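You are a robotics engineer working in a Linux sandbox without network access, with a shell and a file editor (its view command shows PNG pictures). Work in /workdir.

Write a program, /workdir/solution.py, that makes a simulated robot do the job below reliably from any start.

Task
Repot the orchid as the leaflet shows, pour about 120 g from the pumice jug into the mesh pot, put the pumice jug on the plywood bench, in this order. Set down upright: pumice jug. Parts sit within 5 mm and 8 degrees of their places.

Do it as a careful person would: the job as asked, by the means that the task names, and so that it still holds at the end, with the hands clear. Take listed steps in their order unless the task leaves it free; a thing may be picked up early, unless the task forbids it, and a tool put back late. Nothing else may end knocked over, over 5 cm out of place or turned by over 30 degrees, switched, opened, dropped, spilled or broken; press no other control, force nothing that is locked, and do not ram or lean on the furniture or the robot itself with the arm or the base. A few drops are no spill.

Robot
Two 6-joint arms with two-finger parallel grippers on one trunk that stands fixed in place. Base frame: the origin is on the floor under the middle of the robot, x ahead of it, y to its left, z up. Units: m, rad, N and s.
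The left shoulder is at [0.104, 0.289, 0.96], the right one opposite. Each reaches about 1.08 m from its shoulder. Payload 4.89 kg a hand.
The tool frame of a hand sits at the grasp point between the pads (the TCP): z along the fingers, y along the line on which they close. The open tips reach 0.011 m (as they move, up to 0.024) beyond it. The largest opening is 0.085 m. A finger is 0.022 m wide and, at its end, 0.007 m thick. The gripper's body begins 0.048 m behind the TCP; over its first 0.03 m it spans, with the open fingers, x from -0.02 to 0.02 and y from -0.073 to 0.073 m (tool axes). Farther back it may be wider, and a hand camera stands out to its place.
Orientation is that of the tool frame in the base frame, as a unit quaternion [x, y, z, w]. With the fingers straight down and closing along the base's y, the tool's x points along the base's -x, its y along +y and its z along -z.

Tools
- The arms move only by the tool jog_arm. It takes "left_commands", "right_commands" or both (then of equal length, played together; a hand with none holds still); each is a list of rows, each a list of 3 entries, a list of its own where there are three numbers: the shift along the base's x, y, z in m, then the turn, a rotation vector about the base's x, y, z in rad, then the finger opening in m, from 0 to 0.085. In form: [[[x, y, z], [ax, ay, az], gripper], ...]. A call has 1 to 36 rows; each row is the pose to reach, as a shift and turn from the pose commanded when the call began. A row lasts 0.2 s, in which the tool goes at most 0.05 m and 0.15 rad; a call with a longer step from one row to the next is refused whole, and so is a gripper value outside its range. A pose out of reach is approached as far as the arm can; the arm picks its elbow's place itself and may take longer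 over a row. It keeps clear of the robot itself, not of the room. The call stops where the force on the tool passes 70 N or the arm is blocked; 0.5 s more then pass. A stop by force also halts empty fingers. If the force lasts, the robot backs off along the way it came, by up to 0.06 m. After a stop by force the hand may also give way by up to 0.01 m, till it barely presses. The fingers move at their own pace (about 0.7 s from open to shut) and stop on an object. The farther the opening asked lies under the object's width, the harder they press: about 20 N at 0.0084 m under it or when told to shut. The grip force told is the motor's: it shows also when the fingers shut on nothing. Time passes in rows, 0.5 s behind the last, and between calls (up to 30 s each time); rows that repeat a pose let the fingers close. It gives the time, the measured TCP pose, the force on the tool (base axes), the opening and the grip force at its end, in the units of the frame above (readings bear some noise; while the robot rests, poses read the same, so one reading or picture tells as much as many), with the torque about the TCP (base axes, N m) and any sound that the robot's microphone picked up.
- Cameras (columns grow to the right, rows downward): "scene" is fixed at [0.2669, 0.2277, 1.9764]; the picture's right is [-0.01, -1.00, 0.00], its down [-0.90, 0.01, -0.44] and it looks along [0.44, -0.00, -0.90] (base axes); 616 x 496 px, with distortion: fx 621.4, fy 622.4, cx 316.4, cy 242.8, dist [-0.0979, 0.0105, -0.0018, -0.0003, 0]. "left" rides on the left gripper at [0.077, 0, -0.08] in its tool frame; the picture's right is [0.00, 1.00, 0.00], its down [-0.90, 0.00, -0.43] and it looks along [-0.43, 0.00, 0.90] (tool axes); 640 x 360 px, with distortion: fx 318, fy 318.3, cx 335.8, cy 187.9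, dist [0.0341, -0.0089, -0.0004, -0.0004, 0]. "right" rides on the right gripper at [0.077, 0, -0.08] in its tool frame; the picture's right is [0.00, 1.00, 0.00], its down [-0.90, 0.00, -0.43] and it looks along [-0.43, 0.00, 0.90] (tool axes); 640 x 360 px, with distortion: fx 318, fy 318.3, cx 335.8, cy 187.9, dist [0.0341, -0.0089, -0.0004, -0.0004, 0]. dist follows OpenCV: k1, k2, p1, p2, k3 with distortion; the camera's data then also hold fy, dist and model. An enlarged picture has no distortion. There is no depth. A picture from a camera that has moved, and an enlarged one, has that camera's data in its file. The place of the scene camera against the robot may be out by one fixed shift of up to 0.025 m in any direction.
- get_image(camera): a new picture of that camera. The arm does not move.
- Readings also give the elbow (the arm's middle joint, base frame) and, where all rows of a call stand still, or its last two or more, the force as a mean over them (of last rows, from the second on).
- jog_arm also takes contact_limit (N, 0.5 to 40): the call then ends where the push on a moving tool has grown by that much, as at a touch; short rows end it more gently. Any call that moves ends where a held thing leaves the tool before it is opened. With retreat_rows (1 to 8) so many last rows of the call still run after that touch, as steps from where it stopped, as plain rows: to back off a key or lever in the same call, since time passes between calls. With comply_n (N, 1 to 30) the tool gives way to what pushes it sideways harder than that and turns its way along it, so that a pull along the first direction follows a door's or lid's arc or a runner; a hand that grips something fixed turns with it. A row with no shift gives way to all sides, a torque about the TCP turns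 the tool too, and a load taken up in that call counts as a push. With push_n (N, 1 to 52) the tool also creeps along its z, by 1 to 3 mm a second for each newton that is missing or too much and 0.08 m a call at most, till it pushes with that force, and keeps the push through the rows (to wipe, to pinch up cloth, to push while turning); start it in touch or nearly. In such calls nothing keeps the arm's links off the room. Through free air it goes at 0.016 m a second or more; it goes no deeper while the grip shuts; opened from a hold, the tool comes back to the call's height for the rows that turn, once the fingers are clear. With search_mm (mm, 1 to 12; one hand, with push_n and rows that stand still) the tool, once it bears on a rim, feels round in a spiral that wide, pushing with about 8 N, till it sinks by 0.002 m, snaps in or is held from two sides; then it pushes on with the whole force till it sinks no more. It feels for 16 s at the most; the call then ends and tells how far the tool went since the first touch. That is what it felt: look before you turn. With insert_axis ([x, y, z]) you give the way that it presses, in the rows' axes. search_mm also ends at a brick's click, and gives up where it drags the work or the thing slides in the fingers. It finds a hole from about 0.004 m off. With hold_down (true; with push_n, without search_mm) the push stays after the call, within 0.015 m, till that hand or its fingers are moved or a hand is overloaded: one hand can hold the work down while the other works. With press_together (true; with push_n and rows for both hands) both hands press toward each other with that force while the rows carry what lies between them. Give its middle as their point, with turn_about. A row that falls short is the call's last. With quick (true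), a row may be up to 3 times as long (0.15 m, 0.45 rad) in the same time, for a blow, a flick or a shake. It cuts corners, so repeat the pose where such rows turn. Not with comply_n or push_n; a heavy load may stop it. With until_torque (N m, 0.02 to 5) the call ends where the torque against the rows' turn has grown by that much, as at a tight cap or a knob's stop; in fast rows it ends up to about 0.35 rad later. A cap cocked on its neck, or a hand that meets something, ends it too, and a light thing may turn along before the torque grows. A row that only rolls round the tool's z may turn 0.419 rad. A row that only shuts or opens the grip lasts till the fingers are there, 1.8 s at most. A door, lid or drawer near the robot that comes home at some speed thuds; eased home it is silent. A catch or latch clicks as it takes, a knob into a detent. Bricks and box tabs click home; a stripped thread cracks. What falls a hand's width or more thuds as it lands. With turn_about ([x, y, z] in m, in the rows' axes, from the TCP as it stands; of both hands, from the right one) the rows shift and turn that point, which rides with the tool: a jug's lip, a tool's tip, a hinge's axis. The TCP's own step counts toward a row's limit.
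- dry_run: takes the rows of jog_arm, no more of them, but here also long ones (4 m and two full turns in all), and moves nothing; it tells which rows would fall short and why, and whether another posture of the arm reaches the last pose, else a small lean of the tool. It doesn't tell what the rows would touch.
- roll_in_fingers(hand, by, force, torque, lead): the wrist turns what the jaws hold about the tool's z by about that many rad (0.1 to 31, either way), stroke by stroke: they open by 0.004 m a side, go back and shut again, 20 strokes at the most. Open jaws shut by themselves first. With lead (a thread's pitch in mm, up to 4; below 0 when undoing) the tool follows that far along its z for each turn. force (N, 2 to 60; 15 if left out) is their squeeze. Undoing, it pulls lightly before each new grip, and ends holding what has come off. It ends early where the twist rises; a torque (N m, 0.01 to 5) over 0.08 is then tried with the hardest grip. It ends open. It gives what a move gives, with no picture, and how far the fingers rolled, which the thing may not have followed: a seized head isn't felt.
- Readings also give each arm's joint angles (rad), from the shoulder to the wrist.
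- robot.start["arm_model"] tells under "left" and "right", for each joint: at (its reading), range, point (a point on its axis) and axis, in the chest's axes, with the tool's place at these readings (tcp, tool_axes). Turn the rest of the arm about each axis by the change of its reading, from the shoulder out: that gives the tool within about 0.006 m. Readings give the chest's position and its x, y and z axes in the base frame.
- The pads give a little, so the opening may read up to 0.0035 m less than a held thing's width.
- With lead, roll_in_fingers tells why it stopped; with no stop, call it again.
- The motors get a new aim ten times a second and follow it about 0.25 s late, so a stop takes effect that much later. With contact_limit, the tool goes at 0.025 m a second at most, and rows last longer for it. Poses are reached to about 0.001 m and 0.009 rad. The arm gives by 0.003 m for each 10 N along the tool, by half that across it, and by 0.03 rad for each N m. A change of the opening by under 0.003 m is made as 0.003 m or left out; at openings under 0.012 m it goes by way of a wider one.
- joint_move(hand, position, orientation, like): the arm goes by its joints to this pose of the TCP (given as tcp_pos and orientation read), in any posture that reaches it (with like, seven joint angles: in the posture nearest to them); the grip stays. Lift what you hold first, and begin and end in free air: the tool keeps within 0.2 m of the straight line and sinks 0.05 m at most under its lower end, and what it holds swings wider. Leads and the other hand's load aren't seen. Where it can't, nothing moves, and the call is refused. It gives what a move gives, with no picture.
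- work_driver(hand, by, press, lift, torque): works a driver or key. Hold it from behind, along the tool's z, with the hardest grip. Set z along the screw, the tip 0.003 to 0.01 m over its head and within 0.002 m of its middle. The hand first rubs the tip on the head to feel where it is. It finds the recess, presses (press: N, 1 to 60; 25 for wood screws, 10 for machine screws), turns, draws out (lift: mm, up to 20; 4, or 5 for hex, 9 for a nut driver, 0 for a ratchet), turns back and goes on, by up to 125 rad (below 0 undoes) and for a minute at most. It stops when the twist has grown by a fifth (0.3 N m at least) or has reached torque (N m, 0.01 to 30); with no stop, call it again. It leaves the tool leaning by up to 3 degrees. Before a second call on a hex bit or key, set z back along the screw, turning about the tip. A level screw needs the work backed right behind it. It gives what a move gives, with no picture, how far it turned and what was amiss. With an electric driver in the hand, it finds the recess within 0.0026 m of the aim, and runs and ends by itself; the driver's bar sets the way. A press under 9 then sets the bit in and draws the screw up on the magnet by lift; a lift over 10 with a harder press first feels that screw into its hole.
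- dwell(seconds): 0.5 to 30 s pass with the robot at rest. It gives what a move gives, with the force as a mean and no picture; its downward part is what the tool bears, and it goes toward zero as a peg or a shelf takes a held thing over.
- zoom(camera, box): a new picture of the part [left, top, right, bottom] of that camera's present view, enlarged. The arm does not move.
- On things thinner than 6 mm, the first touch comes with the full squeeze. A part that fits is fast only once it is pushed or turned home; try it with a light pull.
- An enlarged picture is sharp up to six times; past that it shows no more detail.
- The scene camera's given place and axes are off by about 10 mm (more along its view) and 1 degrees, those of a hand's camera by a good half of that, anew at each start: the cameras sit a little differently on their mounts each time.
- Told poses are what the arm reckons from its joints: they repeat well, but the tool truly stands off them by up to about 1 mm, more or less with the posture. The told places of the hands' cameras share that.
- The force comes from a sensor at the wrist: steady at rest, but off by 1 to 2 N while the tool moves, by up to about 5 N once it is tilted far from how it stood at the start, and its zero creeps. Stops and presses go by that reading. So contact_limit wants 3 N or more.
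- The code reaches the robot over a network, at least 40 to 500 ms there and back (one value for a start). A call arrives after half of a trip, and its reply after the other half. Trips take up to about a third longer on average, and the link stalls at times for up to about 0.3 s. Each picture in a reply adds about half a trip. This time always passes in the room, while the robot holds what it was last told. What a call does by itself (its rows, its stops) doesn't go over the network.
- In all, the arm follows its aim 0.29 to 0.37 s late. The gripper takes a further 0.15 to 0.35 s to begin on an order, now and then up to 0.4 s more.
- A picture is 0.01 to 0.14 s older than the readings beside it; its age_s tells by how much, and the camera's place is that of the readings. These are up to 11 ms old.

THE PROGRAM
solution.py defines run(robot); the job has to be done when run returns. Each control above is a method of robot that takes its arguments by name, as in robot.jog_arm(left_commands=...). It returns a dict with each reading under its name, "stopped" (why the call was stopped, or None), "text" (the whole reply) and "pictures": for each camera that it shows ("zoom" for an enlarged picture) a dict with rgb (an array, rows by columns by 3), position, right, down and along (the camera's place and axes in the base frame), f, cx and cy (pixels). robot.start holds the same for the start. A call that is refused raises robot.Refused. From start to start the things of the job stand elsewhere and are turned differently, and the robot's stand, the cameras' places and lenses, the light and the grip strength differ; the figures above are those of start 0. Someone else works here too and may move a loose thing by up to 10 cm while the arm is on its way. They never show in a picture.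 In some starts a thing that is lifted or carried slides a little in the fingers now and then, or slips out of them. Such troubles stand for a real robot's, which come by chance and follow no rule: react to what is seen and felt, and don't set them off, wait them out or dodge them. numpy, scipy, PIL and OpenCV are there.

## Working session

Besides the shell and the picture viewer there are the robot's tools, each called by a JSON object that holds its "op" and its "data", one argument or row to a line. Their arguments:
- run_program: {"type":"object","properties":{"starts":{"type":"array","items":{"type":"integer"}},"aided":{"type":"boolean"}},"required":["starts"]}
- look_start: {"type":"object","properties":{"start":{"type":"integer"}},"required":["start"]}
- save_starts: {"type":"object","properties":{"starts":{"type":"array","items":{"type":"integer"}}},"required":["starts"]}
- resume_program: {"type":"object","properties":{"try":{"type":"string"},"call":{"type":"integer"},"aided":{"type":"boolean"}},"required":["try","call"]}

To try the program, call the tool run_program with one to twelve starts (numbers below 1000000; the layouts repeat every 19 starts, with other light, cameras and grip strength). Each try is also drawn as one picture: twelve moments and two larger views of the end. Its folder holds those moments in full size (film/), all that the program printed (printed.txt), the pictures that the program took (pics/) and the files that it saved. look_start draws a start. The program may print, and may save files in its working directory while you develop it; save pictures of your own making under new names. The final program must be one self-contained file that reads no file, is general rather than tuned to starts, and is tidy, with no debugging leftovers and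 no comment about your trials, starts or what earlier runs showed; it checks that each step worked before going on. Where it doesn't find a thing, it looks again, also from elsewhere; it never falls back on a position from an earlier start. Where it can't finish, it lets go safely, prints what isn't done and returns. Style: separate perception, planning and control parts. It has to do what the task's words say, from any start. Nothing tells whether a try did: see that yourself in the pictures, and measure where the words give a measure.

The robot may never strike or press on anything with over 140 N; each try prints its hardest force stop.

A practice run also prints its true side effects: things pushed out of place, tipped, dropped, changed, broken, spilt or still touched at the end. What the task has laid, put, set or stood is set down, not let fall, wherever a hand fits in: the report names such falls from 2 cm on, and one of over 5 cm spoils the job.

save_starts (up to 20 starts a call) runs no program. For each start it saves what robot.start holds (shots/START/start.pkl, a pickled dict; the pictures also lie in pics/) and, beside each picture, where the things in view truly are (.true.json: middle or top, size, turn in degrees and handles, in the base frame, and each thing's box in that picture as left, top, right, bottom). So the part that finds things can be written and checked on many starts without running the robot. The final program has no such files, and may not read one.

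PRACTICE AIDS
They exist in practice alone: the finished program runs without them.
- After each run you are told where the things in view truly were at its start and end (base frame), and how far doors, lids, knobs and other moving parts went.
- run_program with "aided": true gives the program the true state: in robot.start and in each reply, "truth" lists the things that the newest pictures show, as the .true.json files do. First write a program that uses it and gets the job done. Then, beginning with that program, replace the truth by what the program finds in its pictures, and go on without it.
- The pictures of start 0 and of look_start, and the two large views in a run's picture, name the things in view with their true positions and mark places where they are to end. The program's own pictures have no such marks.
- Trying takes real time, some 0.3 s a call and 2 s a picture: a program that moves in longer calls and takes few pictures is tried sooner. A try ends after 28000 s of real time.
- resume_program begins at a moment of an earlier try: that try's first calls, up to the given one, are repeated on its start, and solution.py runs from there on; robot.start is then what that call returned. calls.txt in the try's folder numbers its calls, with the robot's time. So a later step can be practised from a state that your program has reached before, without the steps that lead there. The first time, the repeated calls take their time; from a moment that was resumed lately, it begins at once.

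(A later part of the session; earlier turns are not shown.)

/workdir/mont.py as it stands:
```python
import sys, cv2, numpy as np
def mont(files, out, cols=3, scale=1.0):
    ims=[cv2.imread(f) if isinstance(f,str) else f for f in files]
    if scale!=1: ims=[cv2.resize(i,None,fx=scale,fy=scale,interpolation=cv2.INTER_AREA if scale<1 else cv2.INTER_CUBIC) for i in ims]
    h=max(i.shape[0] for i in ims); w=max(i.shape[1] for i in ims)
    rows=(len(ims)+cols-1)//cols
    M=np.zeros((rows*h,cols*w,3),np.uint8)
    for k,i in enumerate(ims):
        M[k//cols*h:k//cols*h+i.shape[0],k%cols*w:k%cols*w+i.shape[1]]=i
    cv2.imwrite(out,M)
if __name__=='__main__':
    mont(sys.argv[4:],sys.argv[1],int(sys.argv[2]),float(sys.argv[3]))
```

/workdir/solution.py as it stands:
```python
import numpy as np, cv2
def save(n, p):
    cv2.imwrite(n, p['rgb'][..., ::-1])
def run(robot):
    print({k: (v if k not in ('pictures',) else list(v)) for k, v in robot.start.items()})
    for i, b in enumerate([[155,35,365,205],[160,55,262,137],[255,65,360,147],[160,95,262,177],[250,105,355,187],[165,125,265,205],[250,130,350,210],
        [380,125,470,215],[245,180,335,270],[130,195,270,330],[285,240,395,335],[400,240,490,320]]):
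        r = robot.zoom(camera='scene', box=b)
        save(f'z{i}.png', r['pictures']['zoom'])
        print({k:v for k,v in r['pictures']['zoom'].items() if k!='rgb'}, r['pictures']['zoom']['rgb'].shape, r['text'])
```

View /tmp/a.png

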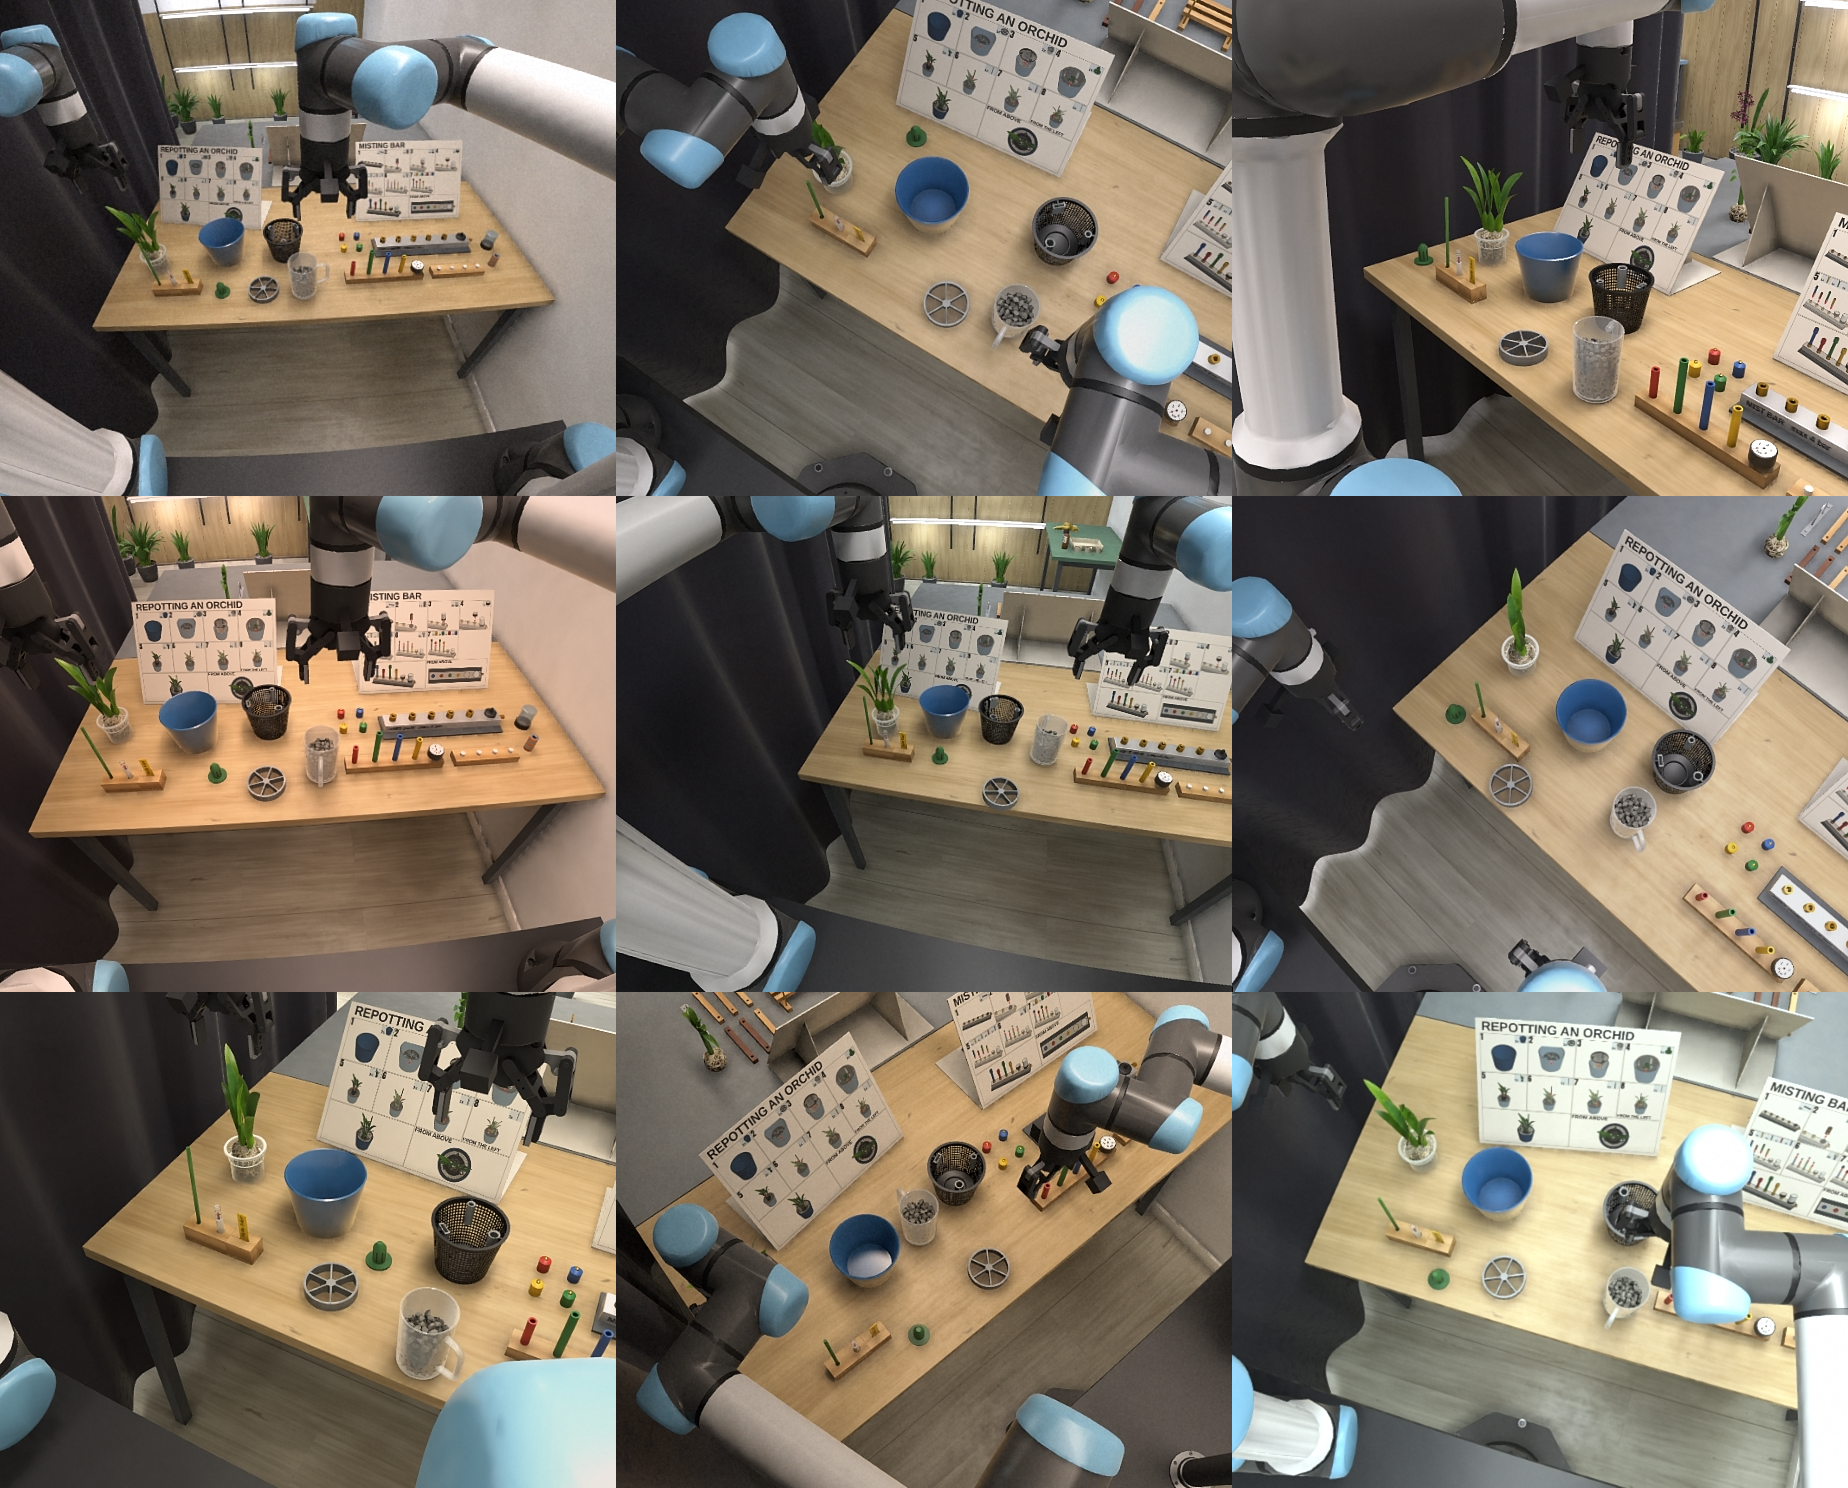

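View /tmp/b.png

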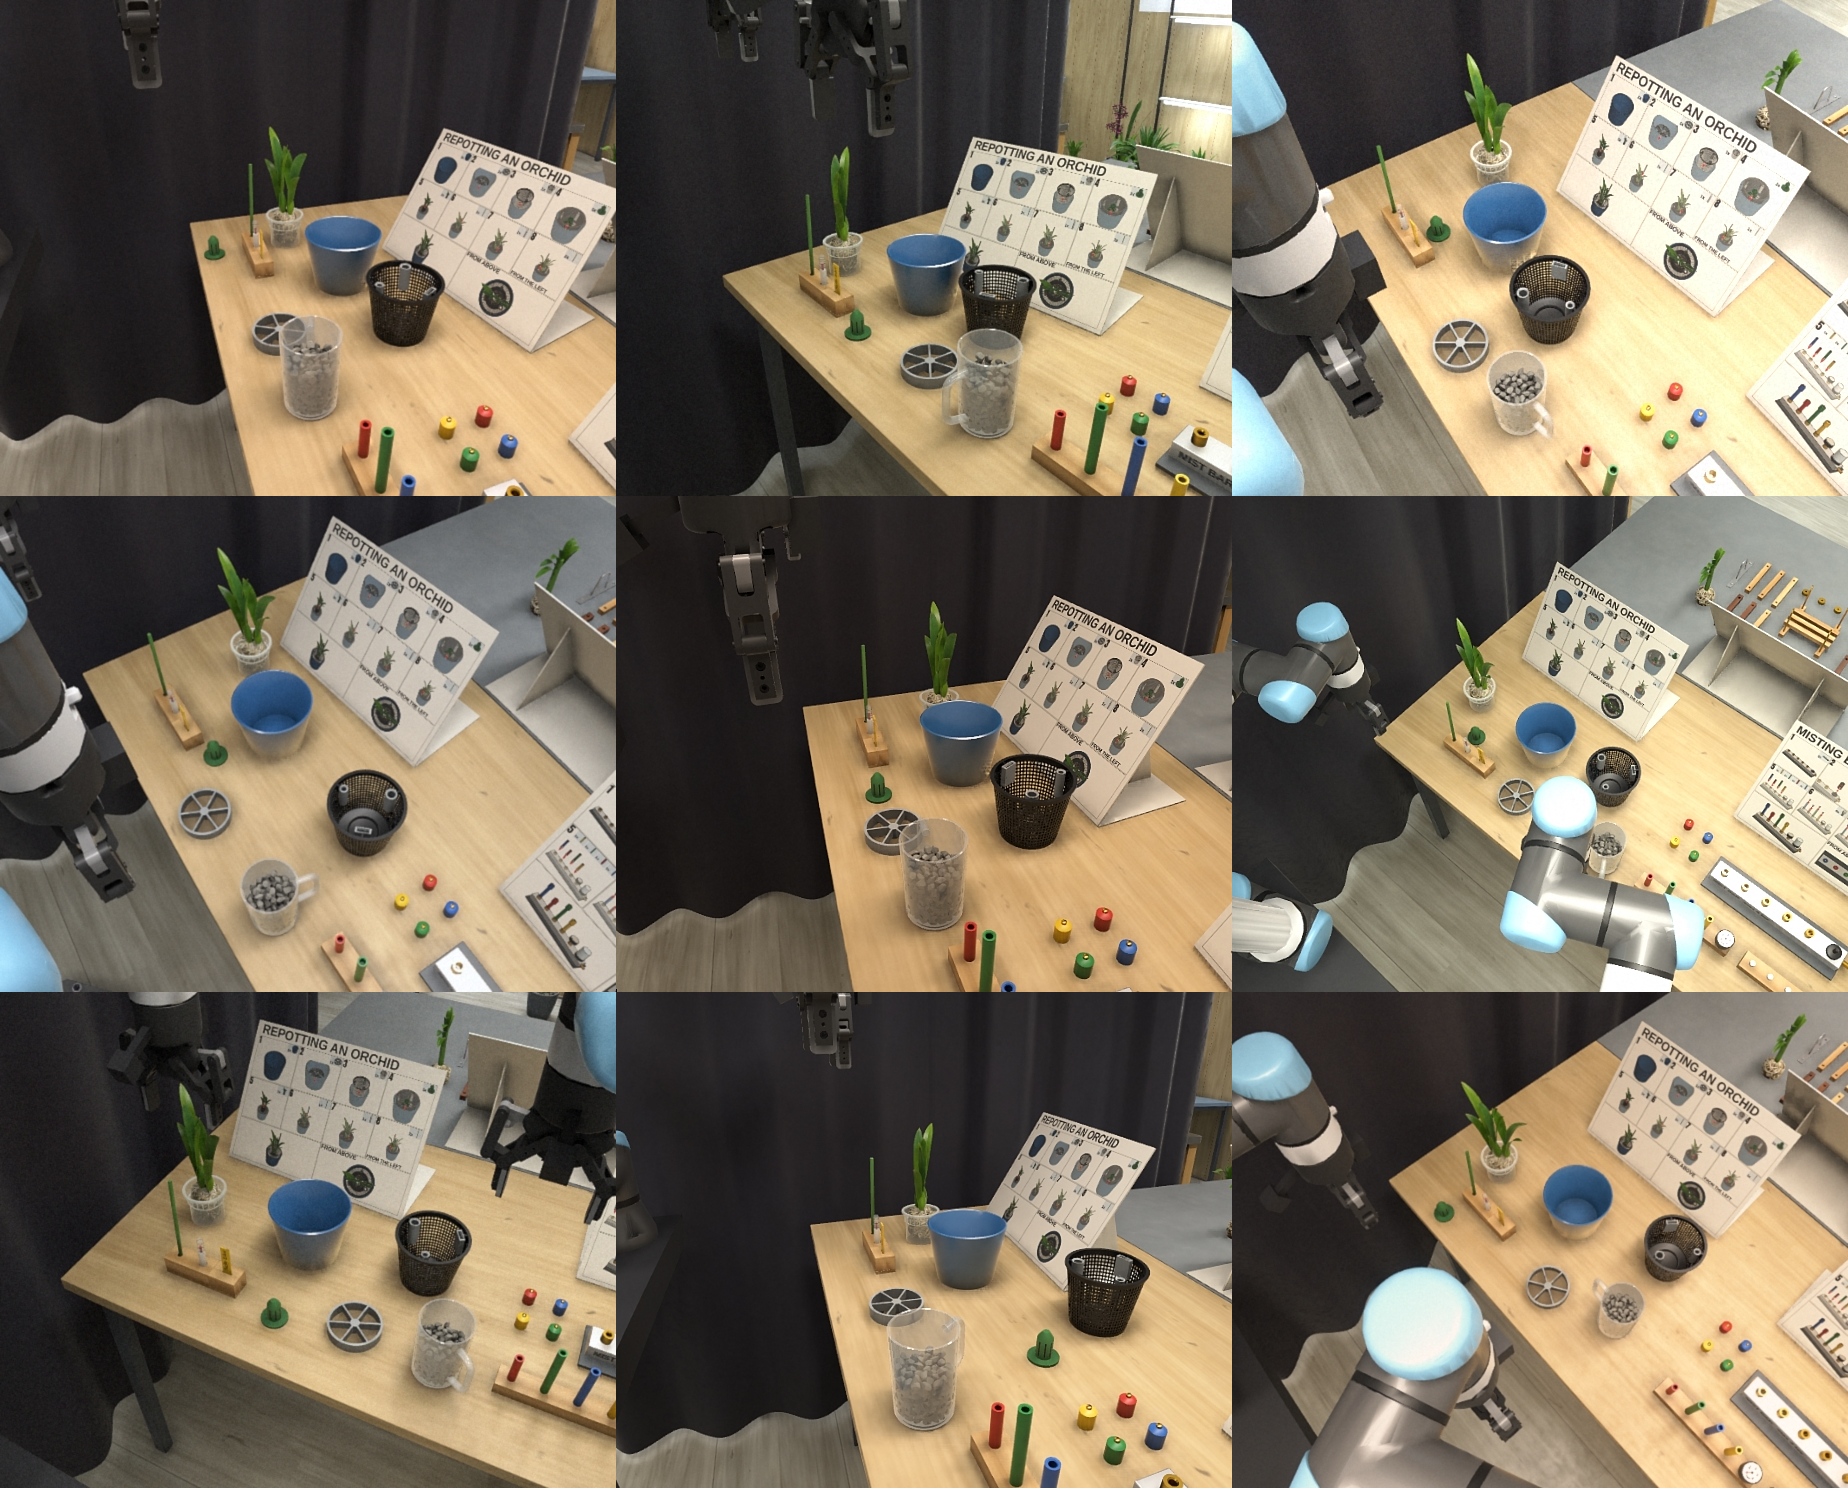

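```bash
mkdir -p /workdir/dev; cd /workdir; cat > dev/lib0.py <<'EOF'
import numpy as np, cv2, pickle, time
from scipy.spatial.transform import Rotation as Rot
np.set_printoptions(precision=4, suppress=True, linewidth=200)
DOWN = np.array([[-1.,0,0],[0,1,0],[0,0,-1]])
def Rz(d): return Rot.from_euler('z', d, degrees=True).as_matrix()
def Ry(d): return Rot.from_euler('y', d, degrees=True).as_matrix()
def Rx(d): return Rot.from_euler('x', d, degrees=True).as_matrix()
class Dev:
    def __init__(s, robot):
        s.r = robot; s.last = robot.start; s.n = 0
        s.grip = {h: min(0.085, robot.start[h+'_grip_width']) for h in ('left','right')}
        s.truth = {}
        s.upd(robot.start)
    def upd(s, r):
        if 'left_tcp_pos' in r: s.last = r
        for t in r.get('truth', []) or []: s.truth[t['name']] = t
        return r
    def pose(s, h):
        return np.array(s.last[h+'_tcp_pos']), Rot.from_quat(s.last[h+'_orientation']).as_matrix()
    def move(s, h, p=None, R=None, g=None, step=0.045, turn=0.14, hold=0, **kw):
        if g is not None: s.grip[h] = g
        p0, R0 = s.pose(h)
        p = p0 if p is None else np.array(p, float); R = R0 if R is None else R
        rv = Rot.from_matrix(R @ R0.T).as_rotvec(); d = p - p0
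        n = max(1, int(np.ceil(max(np.linalg.norm(d)/step, np.linalg.norm(rv)/turn))))
        k0 = 0
        while k0 < n:
            m = min(36-hold, n-k0)
            rows = [[list(map(float, d*k/n)), list(map(float, rv*k/n)), float(s.grip[h])] for k in range(1, m+1)]
            if k0+m == n: rows += [rows[-1]]*hold
            r = s.upd(s.r.jog_arm(**{h+'_commands': rows}, **kw)); k0 += m
            if r['stopped']: print('STOP', r['stopped']); break
        return r
    def show(s, h, tag=''):
        L = s.last
        print(tag, 't', L['time'], 'p', L[h+'_tcp_pos'], 'q', L[h+'_orientation'], 'F', L[h+'_wrist_force'], 'T', L[h+'_wrist_torque'], 'w', L[h+'_grip_width'], L[h+'_finger_force'], 'J', L[h+'_joint angles'])
    def pic(s, cam, name, box=None):
        r = s.upd(s.r.zoom(camera=cam, box=[int(b) for b in box]) if box is not None else s.r.get_image(camera=cam))
        p = r['pictures']['zoom' if box is not None else cam]
        cv2.imwrite(name+'.png', p['rgb'][..., ::-1])
        d = {k: v for k, v in p.items() if k != 'rgb'}
        d['pose'] = {h: s.pose(h) for h in ('left','right')}; d['truth'] = dict(s.truth); d['cam'] = cam
        d['grip'] = {h: s.last[h+'_grip_width'] for h in ('left','right')}
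        pickle.dump(d, open(name+'.pkl', 'wb'))
        return p
    def campose(s, cam):
        if cam == 'scene': return s.r.start['pictures']['scene']
        p, R = s.pose(cam)
        a = np.radians(25.6)
        return dict(position=p+R@[0.077,0,-0.08], right=R@[0,1,0], down=R@[-np.cos(a),0,-np.sin(a)], along=R@[-np.sin(a),0,np.cos(a)], f=318., cx=335.8, cy=187.9)
    def zoom_at(s, cam, name, P, half):
        c = s.campose(cam); d = np.array(P)-c['position']; z = d@c['along']
        u = c['cx']+c['f']*(d@c['right'])/z; v = c['cy']+c['f']*(d@c['down'])/z
        W, H = (616, 496) if cam == 'scene' else (640, 360)
        hh = max(half*c['f']/z, H/12); hw = hh*W/H
        hh = min(hh, H/2); hw = min(hw, W/2)
        u = np.clip(u, hw, W-hw); v = np.clip(v, hh, H-hh)
        return s.pic(cam, name, [u-hw, v-hh, u+hw, v+hh])
    def T(s, name): return np.array(s.truth[name]['centre'])
EOF
cat > dev/e1.py <<'EOF'
def run(robot):
    d = Dev(robot)
    t=time.time()
    r = d.move('right', [0.45,-0.45,1.2]); print('move time', time.time()-t, r.keys(), list(r['pictures'])); print(r['text'])
    for k in range(4):
        r = d.upd(robot.dwell(seconds=[0.5,1,3,10][k])); d.show('left')
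    print(r['text'])
    print(robot.dry_run(left_commands=[[[0.6,-0.3,-0.3],[0,0,0],0.085]]))
    for nm, tag, half in [('mesh pot','mesh',0.07),('pot riser','riser',0.055),('air cone','cone',0.035),('pumice jug','jug',0.08)]:
        c = d.T(nm)
        d.move('left', [c[0]+0.0, c[1], 1.15], DOWN)
        d.move('left', [c[0]+0.02, c[1], 1.0], DOWN); d.show('left')
        t=time.time(); d.pic('left', tag+'_full'); print('pic', time.time()-t)
        d.zoom_at('left', tag+'_z', c, half)
        d.move('left', [c[0]+0.0, c[1], 1.15], DOWN)
    d.move('left', [0.80, 0.21, 1.1], DOWN); d.pic('left', 'cover_full'); d.zoom_at('left', 'cover_z', [0.78,0.21,0.8], 0.09)
    d.move('left', [0.70, 0.40, 1.1], DOWN); d.pic('left', 'orch_full'); d.zoom_at('left', 'orch_z', d.T('potbound orchid'), 0.09)
    d.zoom_at('left', 'holder_z', d.T('water level gauge'), 0.05)
    d.move('left', [0.60, 0.20, 1.0], DOWN)
    for g in (0.085,0.04,0.012):
        d.move('left', g=g, hold=4); d.zoom_at('scene', f'grip{int(g*1000)}', [0.6,0.2,1.06], 0.1); d.pic('left', f'fing{int(g*1000)}')
    d.move('left', R=Rz(90)@DOWN)
    for g in (0.012,0.04,0.085):
        d.move('left', g=g, hold=4); d.zoom_at('scene', f'gripb{int(g*1000)}', [0.6,0.2,1.06], 0.1)
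EOF
cat dev/lib0.py dev/e1.py > solution.py
```

```text
(no output)
```

{"op": "run_program", "data": {
  "starts": [10],
  "aided": true
}}

```text
start 10: the program ran to its end; ended at 70 s after 50 calls; force stops 0; side effects: none; picture: runs/003_start10/film.png
truly, at the start (base frame, m): pot riser middle [0.616, 0.078, 0.75], turned -89.0 degrees; mesh pot middle [0.823, 0.034, 0.793], turned 90.0 degrees; air cone middle [0.548, 0.402, 0.764], turned -74.0 degrees; potbound orchid middle [0.716, 0.42, 0.869], turned -73.0 degrees; green cane middle [0.638, 0.398, 0.846], turned -90.0 degrees; water level gauge middle [0.635, 0.351, 0.791], turned -90.0 degrees; yellow name tag middle [0.636, 0.301, 0.791], turned -90.0 degrees; pumice jug middle [0.627, -0.059, 0.803], turned 73.0 degrees; plywood bench top [0.86, -0.129, 0.74], turned -90.0 degrees
truly, at the end (base frame, m): pot riser middle [0.616, 0.078, 0.75], turned -89.0 degrees; mesh pot middle [0.823, 0.034, 0.793], turned 90.0 degrees; air cone middle [0.548, 0.402, 0.764], turned -74.0 degrees; potbound orchid middle [0.716, 0.42, 0.869], turned -73.0 degrees; green cane middle [0.638, 0.398, 0.846], turned -90.0 degrees; water level gauge middle [0.635, 0.351, 0.791], turned -90.0 degrees; yellow name tag middle [0.636, 0.301, 0.791], turned -90.0 degrees; pumice jug middle [0.627, -0.059, 0.803], turned 73.0 degrees; plywood bench top [0.86, -0.129, 0.74], turned -90.0 degrees; glazed cover pot middle [0.78, 0.211, 0.798], turned -90.0 degrees; outgrown clear pot middle [0.717, 0.416, 0.776], turned -73.0 degrees
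.0001, 0.0, 0.9601]
chest axes: [[1.0, 0.0, 0.0], [0.0, 1.0, 0.0], [0.0, 0.0, 1.0]]
{'stopped': None, 'text': 'left hand would fall short: row 1 (row 1: joint 3 at its end (1 is at the shoulder); short by 0.177 m and 0.0 rad; no clear posture reaches the last pose from here)', 'left hand would fall short': 'row 1 (row 1: joint 3 at its end (1 is at the shoulder); short by 0.177 m and 0.0 rad; no clear posture reaches the last pose from here)', 'truth': [{'name': 'pot riser', 'centre': [0.616, 0.078, 0.75], 'size': [0.094, 0.094, 0.02], 'yaw': -89.0, 'tilt': 0, 'foot_top_z': [0.74, 0.76]}, {'name': 'mesh pot', 'centre': [0.823, 0.034, 0.793], 'size': [0.126, 0.123, 0.105], 'yaw': 90.0, 'tilt': 0, 'foot_top_z': [0.74, 0.845]}, {'name': 'air cone', 'centre': [0.548, 0.402, 0.764], 'size': [0.048, 0.048, 0.048], 'yaw': -74.0, 'tilt': 0, 'foot_top_z': [0.74, 0.788]}, {'name': 'potbound orchid', 'centre': [0.716, 0.42, 0.869], 'size': [0.168, 0.056, 0.25], 'yaw': -73.0, 'tilt': 0, 'foot_top_z': [0.744, 0.994]}, {'name': 'green cane', 'centre': [0.638, 0.398, 0.846], 'size': [0.007, 0.007, 0.2], 'yaw': -90.0, 'tilt': 2, 'foot_top_z': [0.746, 0.946]}, {'name': 'water level gauge', 'centre': [0.635, 0.351, 0.791], 'size': [0.012, 0.012, 0.091], 'yaw': -90.0, 'tilt': 0, 'foot_top_z': [0.746, 0.837]}, {'name': 'yellow name tag', 'centre': [0.636, 0.301, 0.791], 'size': [0.018, 0.002, 0.09], 'yaw': -90.0, 'tilt': 1, 'foot_top_z': [0.746, 0.836]}, {'name': 'pumice jug', 'centre': [0.627, -0.059, 0.803], 'size': [0.123, 0.084, 0.125], 'yaw': 73.0, 'tilt': 0, 'foot_top_z': [0.74, 0.865], 'handles': [[0.644, -0.007, 0.811]]}, {'name': 'plywood bench', 'top': [0.86, -0.129, 0.74], 'size': [1.428, 0.69], 'yaw': -90.0}], 'pictures': {}}
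 t 24.3 p [0.8432, 0.0337, 1.0003] q [0.001, 1.0, 0.0, 0.0] F [-0.8, 0.1, -0.7] T [-0.01, -0.12, 0.0] w 0.0853 0.1 J [0.305, 1.126, 0.0, 0.188, 1.316, 1.573, 0.304]
pic 0.7096443176269531
 t 30.8 p [0.6357, 0.0777, 1.0002] q [0.001, 1.0, 0.0, 0.0] F [-0.2, 0.0, -0.6] T [0.02, -0.02, 0.0] w 0.0853 0.0 J [0.335, 0.433, 0.0, 1.405, 1.838, 1.571, 0.333]
pic 0.914557933807373
 t 36.7 p [0.5681, 0.4015, 1.0] q [0.001, 1.0, 0.0, -0.001] F [-1.3, 0.1, 0.1] T [-0.02, -0.17, 0.0] w 0.0853 0.0 J [-0.23, 0.061, 0.0, 1.881, 1.939, 1.571, -0.232]
pic 0.9543724060058594
 t 43.0 p [0.648, -0.0579, 1.0013] q [0.0, 1.0, -0.004, 0.0] F [-0.3, -0.1, 0.1] T [0.02, -0.05, -0.01] w 0.0853 0.1 J [0.503, 0.648, 0.0, 1.066, 1.719, 1.564, 0.503]
pic 0.8800358772277832
```

```bash
cd /workdir; d=runs/003_start10; head -c 3500 $d/printed.txt; python3 mont.py /tmp/a.png 3 1 $d/{mesh,riser,cone,jug,cover,orch}_{full,z}.png $d/holder_z.png $d/fing{85,12}.png; python3 mont.py /tmp/b.png 3 1 $d/grip{85,40,12,b85,b40,b12}.png
```

```text
move time 0.7561697959899902 dict_keys(['stopped', 'text', 'time', 'left_tcp_pos', 'left_orientation', 'left_wrist_force', 'left_wrist_torque', 'left_grip_width', 'left_finger_force', 'left_joint angles', 'left_elbow', 'right_tcp_pos', 'right_orientation', 'right_wrist_force', 'right_wrist_torque', 'right_grip_width', 'right_finger_force', 'right_joint angles', 'right_elbow', "right joints allow a turn about the tool's z of", 'chest position', 'chest axes', 'truth', 'pictures']) []
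time: 2.3
left_tcp_pos: [0.4394, 0.3479, 1.2037]
left_orientation: [0.001, 1.0, 0.0, 0.0]
left_wrist_force: [-0.5, 0.3, -0.8]
left_wrist_torque: [-0.04, -0.08, 0.0]
left_grip_width: 0.0853
left_finger_force: 0.1
left_joint angles: [-0.166, -0.291, 0.0, 1.66, 1.37, 1.571, -0.168]
left_elbow: [-0.059, 0.393, 1.3671]
right_tcp_pos: [0.4494, -0.4499, 1.2001]
right_orientation: [0.0, 1.0, 0.003, 0.001]
right_wrist_force: [0.0, 0.5, -0.1]
right_wrist_torque: [-0.08, 0.0, 0.02]
right_grip_width: 0.0853
right_finger_force: 0.1
right_joint angles: [-0.431, -0.283, 0.0, 1.663, 1.381, 1.566, -0.429]
right_elbow: [-0.045, -0.3639, 1.3682]
right joints allow a turn about the tool's z of: [3.491, -2.618]
chest position: [-0.0001, 0.0001, 0.9601]
chest axes: [[1.0, -0.0001, 0.0], [0.0001, 1.0, -0.0001], [0.0, 0.0001, 1.0]]
 t 3.4 p [0.4395, 0.3477, 1.2037] q [0.001, 1.0, 0.0, 0.0] F [-0.6, 0.0, -0.5] T [0.0, -0.08, 0.0] w 0.0853 0.0 J [-0.166, -0.291, 0.0, 1.66, 1.37, 1.571, -0.168]
 t 5.0 p [0.4395, 0.3477, 1.2037] q [0.001, 1.0, 0.0, 0.0] F [-0.7, 0.0, -0.4] T [0.0, -0.08, 0.0] w 0.0853 0.0 J [-0.166, -0.291, 0.0, 1.66, 1.37, 1.571, -0.168]
 t 8.6 p [0.4395, 0.3477, 1.2037] q [0.001, 1.0, 0.0, 0.0] F [-0.8, 0.1, -0.4] T [-0.01, -0.11, 0.0] w 0.0853 0.1 J [-0.166, -0.291, 0.0, 1.66, 1.37, 1.571, -0.168]
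 t 19.2 p [0.4395, 0.3477, 1.2037] q [0.001, 1.0, 0.0, 0.0] F [-0.5, -0.1, -0.6] T [0.01, -0.06, 0.0] w 0.0853 0.1 J [-0.166, -0.291, 0.0, 1.66, 1.37, 1.571, -0.168]
time: 19.2
left_tcp_pos: [0.4395, 0.3477, 1.2037]
left_orientation: [0.001, 1.0, 0.0, 0.0]
left_wrist_force: [-0.5, -0.1, -0.6]
left_mean force: [-0.48, -0.06, -0.49]
left_wrist_torque: [0.01, -0.06, 0.0]
left_grip_width: 0.0853
left_finger_force: 0.1
left_joint angles: [-0.166, -0.291, 0.0, 1.66, 1.37, 1.571, -0.168]
left_elbow: [-0.059, 0.393, 1.3671]
right_tcp_pos: [0.4498, -0.4498, 1.2]
right_orientation: [0.0, 1.0, 0.0, 0.0]
right_wrist_force: [0.3, 0.5, 0.0]
right_mean force: [0.11, 0.37, -0.15]
right_wrist_torque: [-0.06, 0.05, 0.01]
right_grip_width: 0.0853
right_finger_force: 0.0
right_joint angles: [-0.426, -0.281, 0.0, 1.663, 1.382, 1.571, -0.426]
right_elbow: [-0.045, -0.3649, 1.3678]
chest position: [-0.0001, 0.0, 0.9601]
chest axes: [[1.0, 0.0, 0.0], [0.0, 1.0, 0.0], [0.0, 0.0, 1.0]]
{'stopped': None, 'text': 'left hand would fall short: row 1 (row 1: joint 3 at its end (1 is at the shoulder); short by 0.177 m and 0.0 rad; no clear posture reaches the last pose from here)', 'left hand would fall short': 'row 1 (row 1: joint 3 at its end (1 is at the shoulder); short by 0.177 m and 0.0 rad; no clear posture reaches the last pose from here)', 'truth': [{'name': 'pot riser', 'centre': [0.616, 0.078, 0.75], 'size': [0.094, 0.094, 0.02], 'yaw': -89.0, 'tilt': 0, 'foot_top_z': [0.74, 0.76]}, {'name': 'mesh pot', 'centre': [0.823, 0.034, 0.793], 'size': [0.126, 0.123, 0.105], 'yaw': 90.0, 'tilt': 0, 'foot_top_z': [0.74, 0.845]}, {'name': 'air cone', 'centre': [0.548, 0.402, 0.764], 'size': [0.048, 0.048,
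```

View /tmp/a.png

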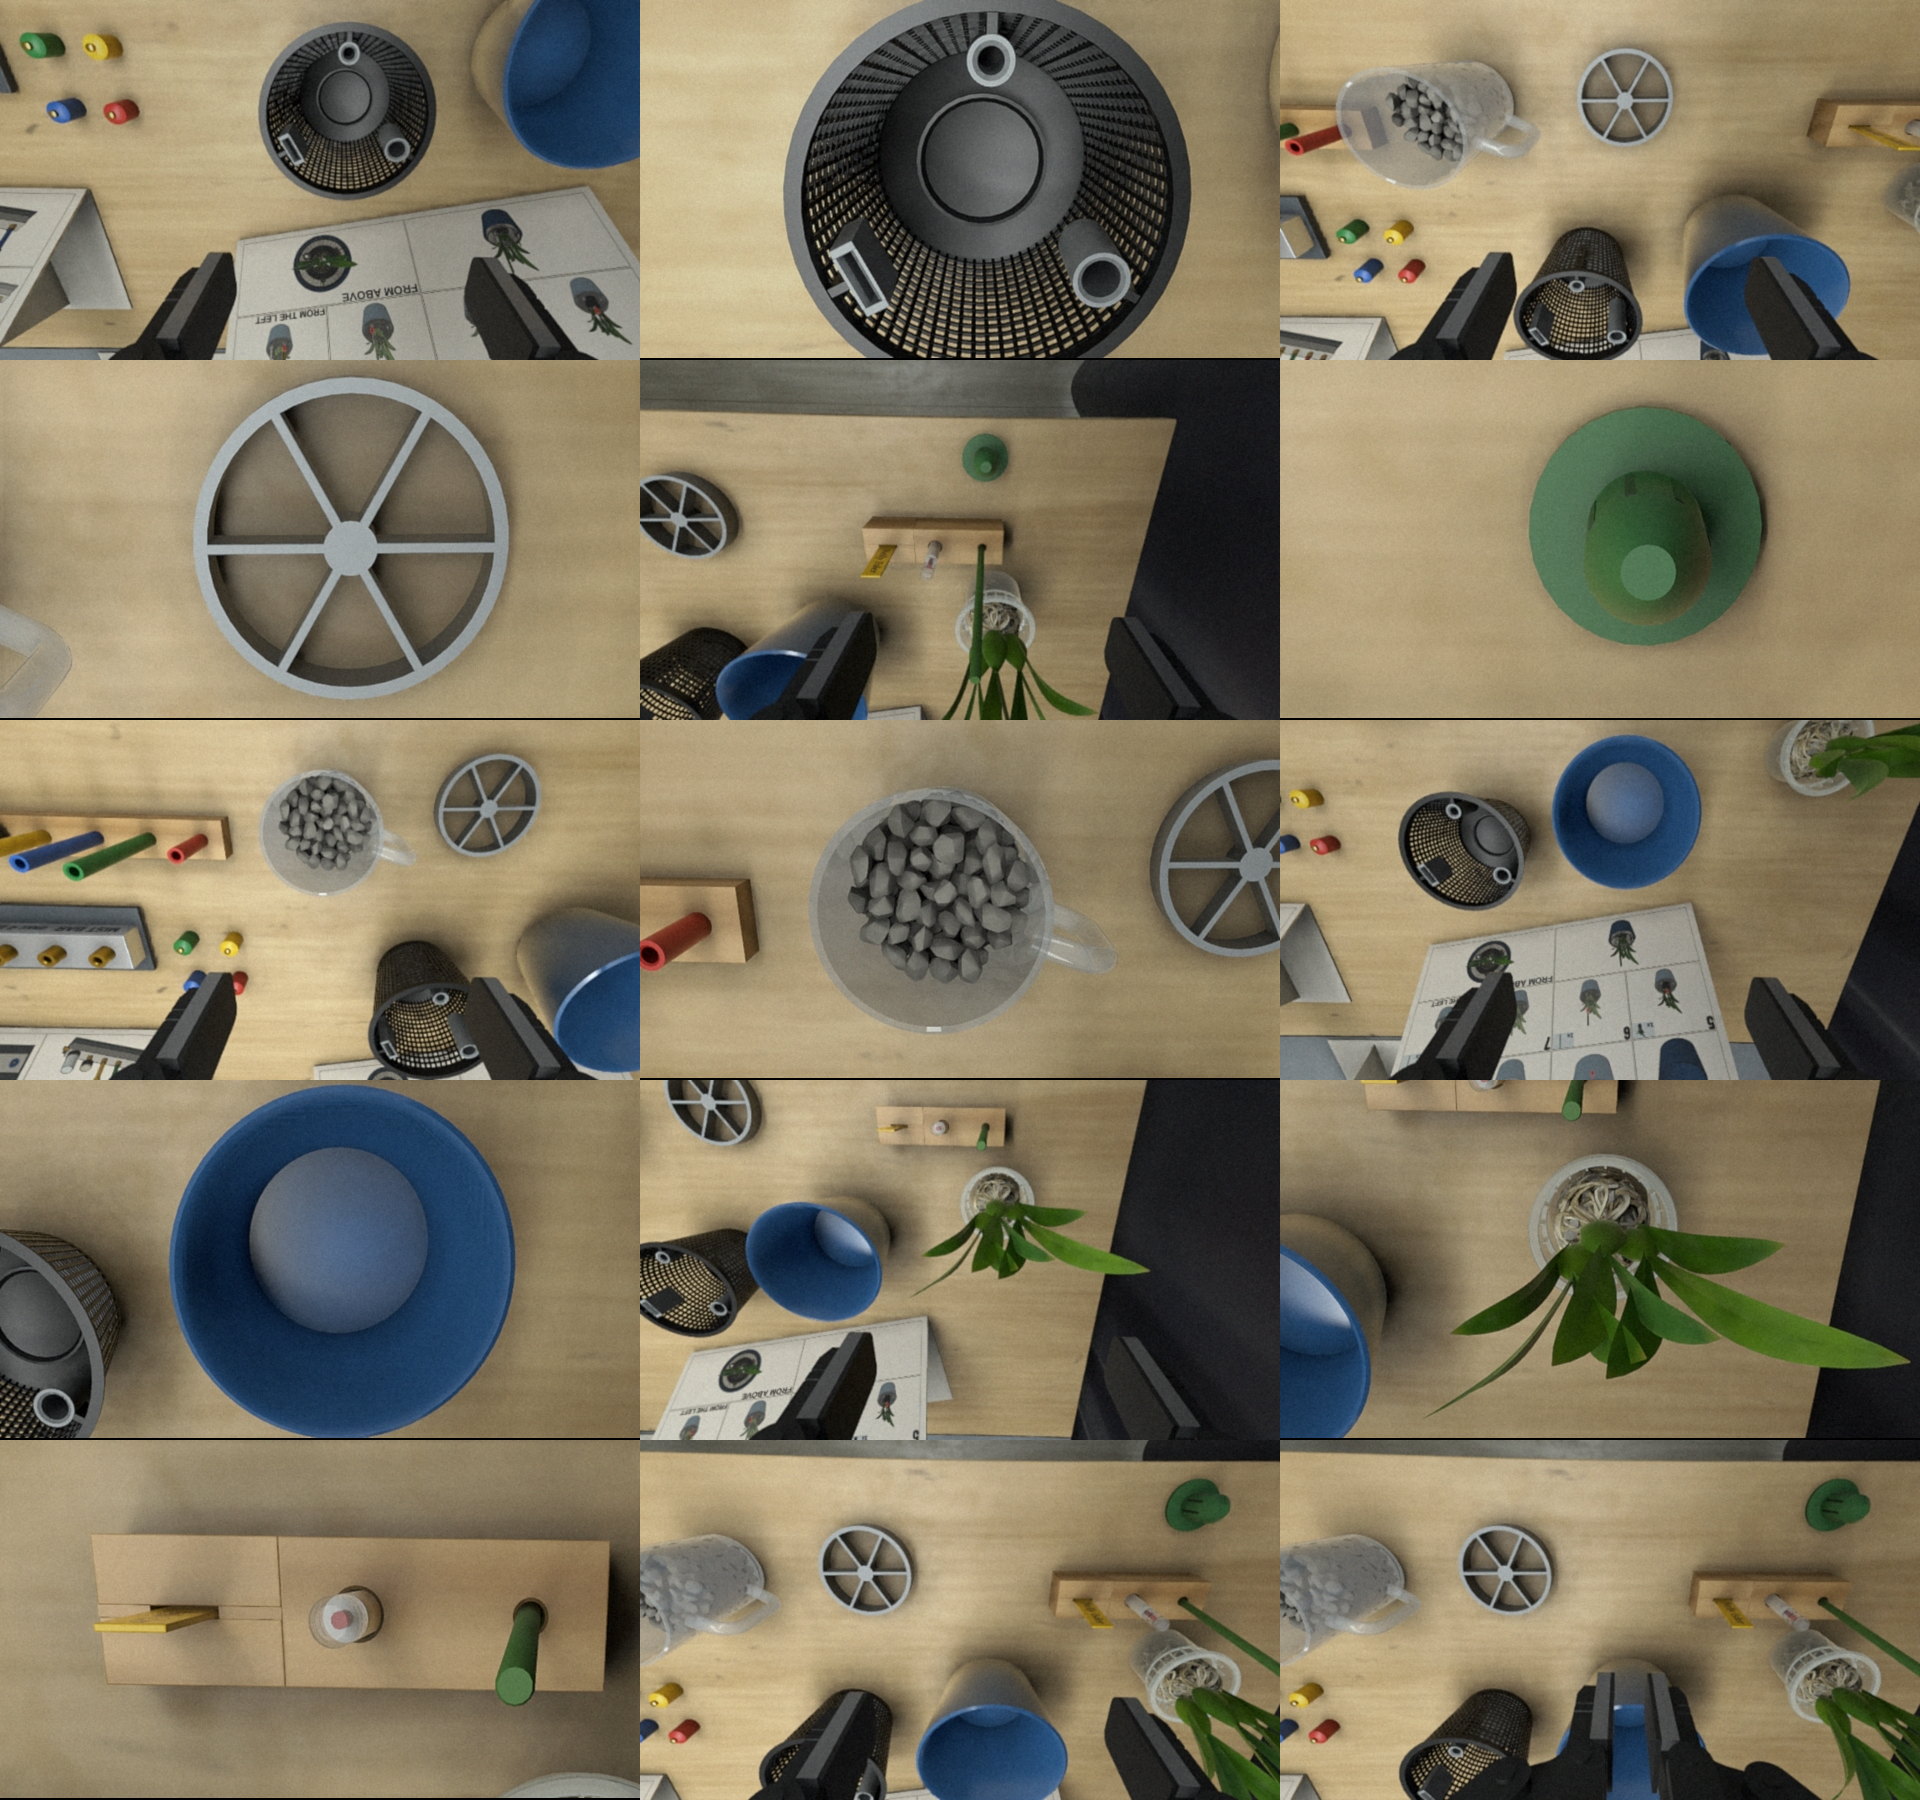

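View /tmp/b.png

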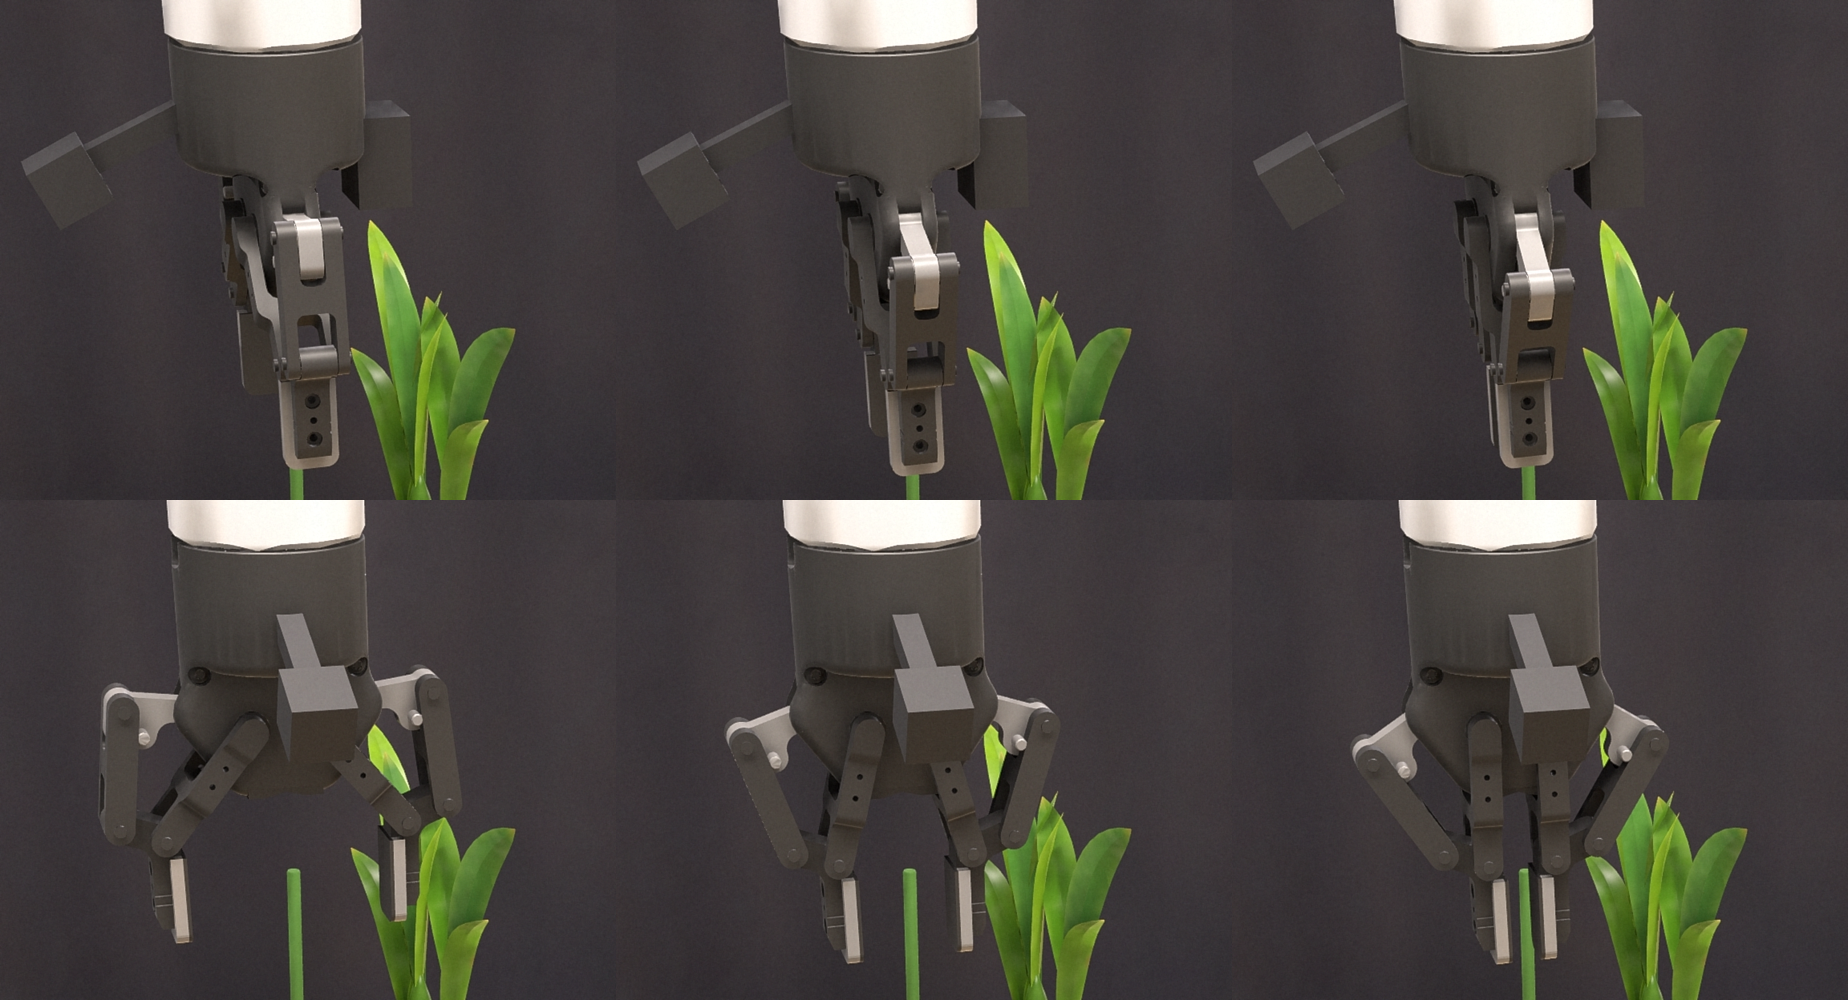

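```bash
cd /workdir; cat > dev/e2.py <<'EOF'
def run(robot):
    d = Dev(robot)
    d.move('right', [0.45,-0.45,1.2])
    k=0
    for p, R in [([0.62,0.1,1.15],Ry(15)@DOWN),([0.72,0.0,1.1],Rz(80)@Ry(10)@DOWN),([0.72,0.1,1.1],Rz(160)@Ry(10)@DOWN),([0.62,0.15,1.1],Rz(0)@DOWN),([0.68,0.2,1.1],Rz(-80)@Ry(10)@DOWN),([0.72,0.1,1.1],Rz(-150)@Ry(10)@DOWN),([0.68,0.2,1.1],Rz(-70)@DOWN),([0.55,0.15,1.1],Ry(-15)@DOWN)]:
        d.move('left', p, R, hold=2); d.pic('left', f'cal{k}'); d.show('left')
        d.zoom_at('left', f'cal{k}_mesh', d.T('mesh pot')+[0,0,0.03], 0.075)
        d.zoom_at('left', f'cal{k}_cover', [0.78,0.211,0.83], 0.09)
        d.zoom_at('left', f'cal{k}_riser', d.T('pot riser'), 0.055)
        k+=1
    d.move('left', [0.85,0.15,1.1], Ry(-25)@DOWN, hold=2); d.pic('left','leaf')
    d.zoom_at('left','leaf_a',[0.93,0.1,0.79],0.04)
    d.move('left', [0.5,0.3,1.1], Ry(-30)@DOWN)
    d.move('left', [0.5,0.38,0.92], Ry(-55)@DOWN, hold=2); d.show('left'); d.pic('left','side')
    d.zoom_at('left','side_orch',[0.716,0.42,0.87],0.13); d.zoom_at('left','side_orch2',[0.716,0.42,0.81],0.07); d.zoom_at('left','side_cone',d.T('air cone'),0.035); d.zoom_at('left','side_gauge',d.T('water level gauge'),0.055)
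    d.move('left', [0.48,0.0,0.92], Ry(-55)@DOWN, hold=2); d.show('left'); d.pic('left','side2')
    d.zoom_at('left','side_jug',d.T('pumice jug'),0.08); d.zoom_at('left','side_mesh',d.T('mesh pot'),0.07); d.zoom_at('left','side_cover',[0.78,0.211,0.8],0.08)
    d.move('left', [0.5,0.2,1.1], DOWN, hold=2)
    F=[]
    for i in range(100):
        r=robot.dwell(seconds=1.0); F.append([r['time']]+r['left_mean force']+r['left_wrist_force']+r['left_wrist_torque']+r['right_mean force'])
    np.save('F.npy', F)
EOF
cat dev/lib0.py dev/e2.py > solution.py
```

```text
(no output)
```

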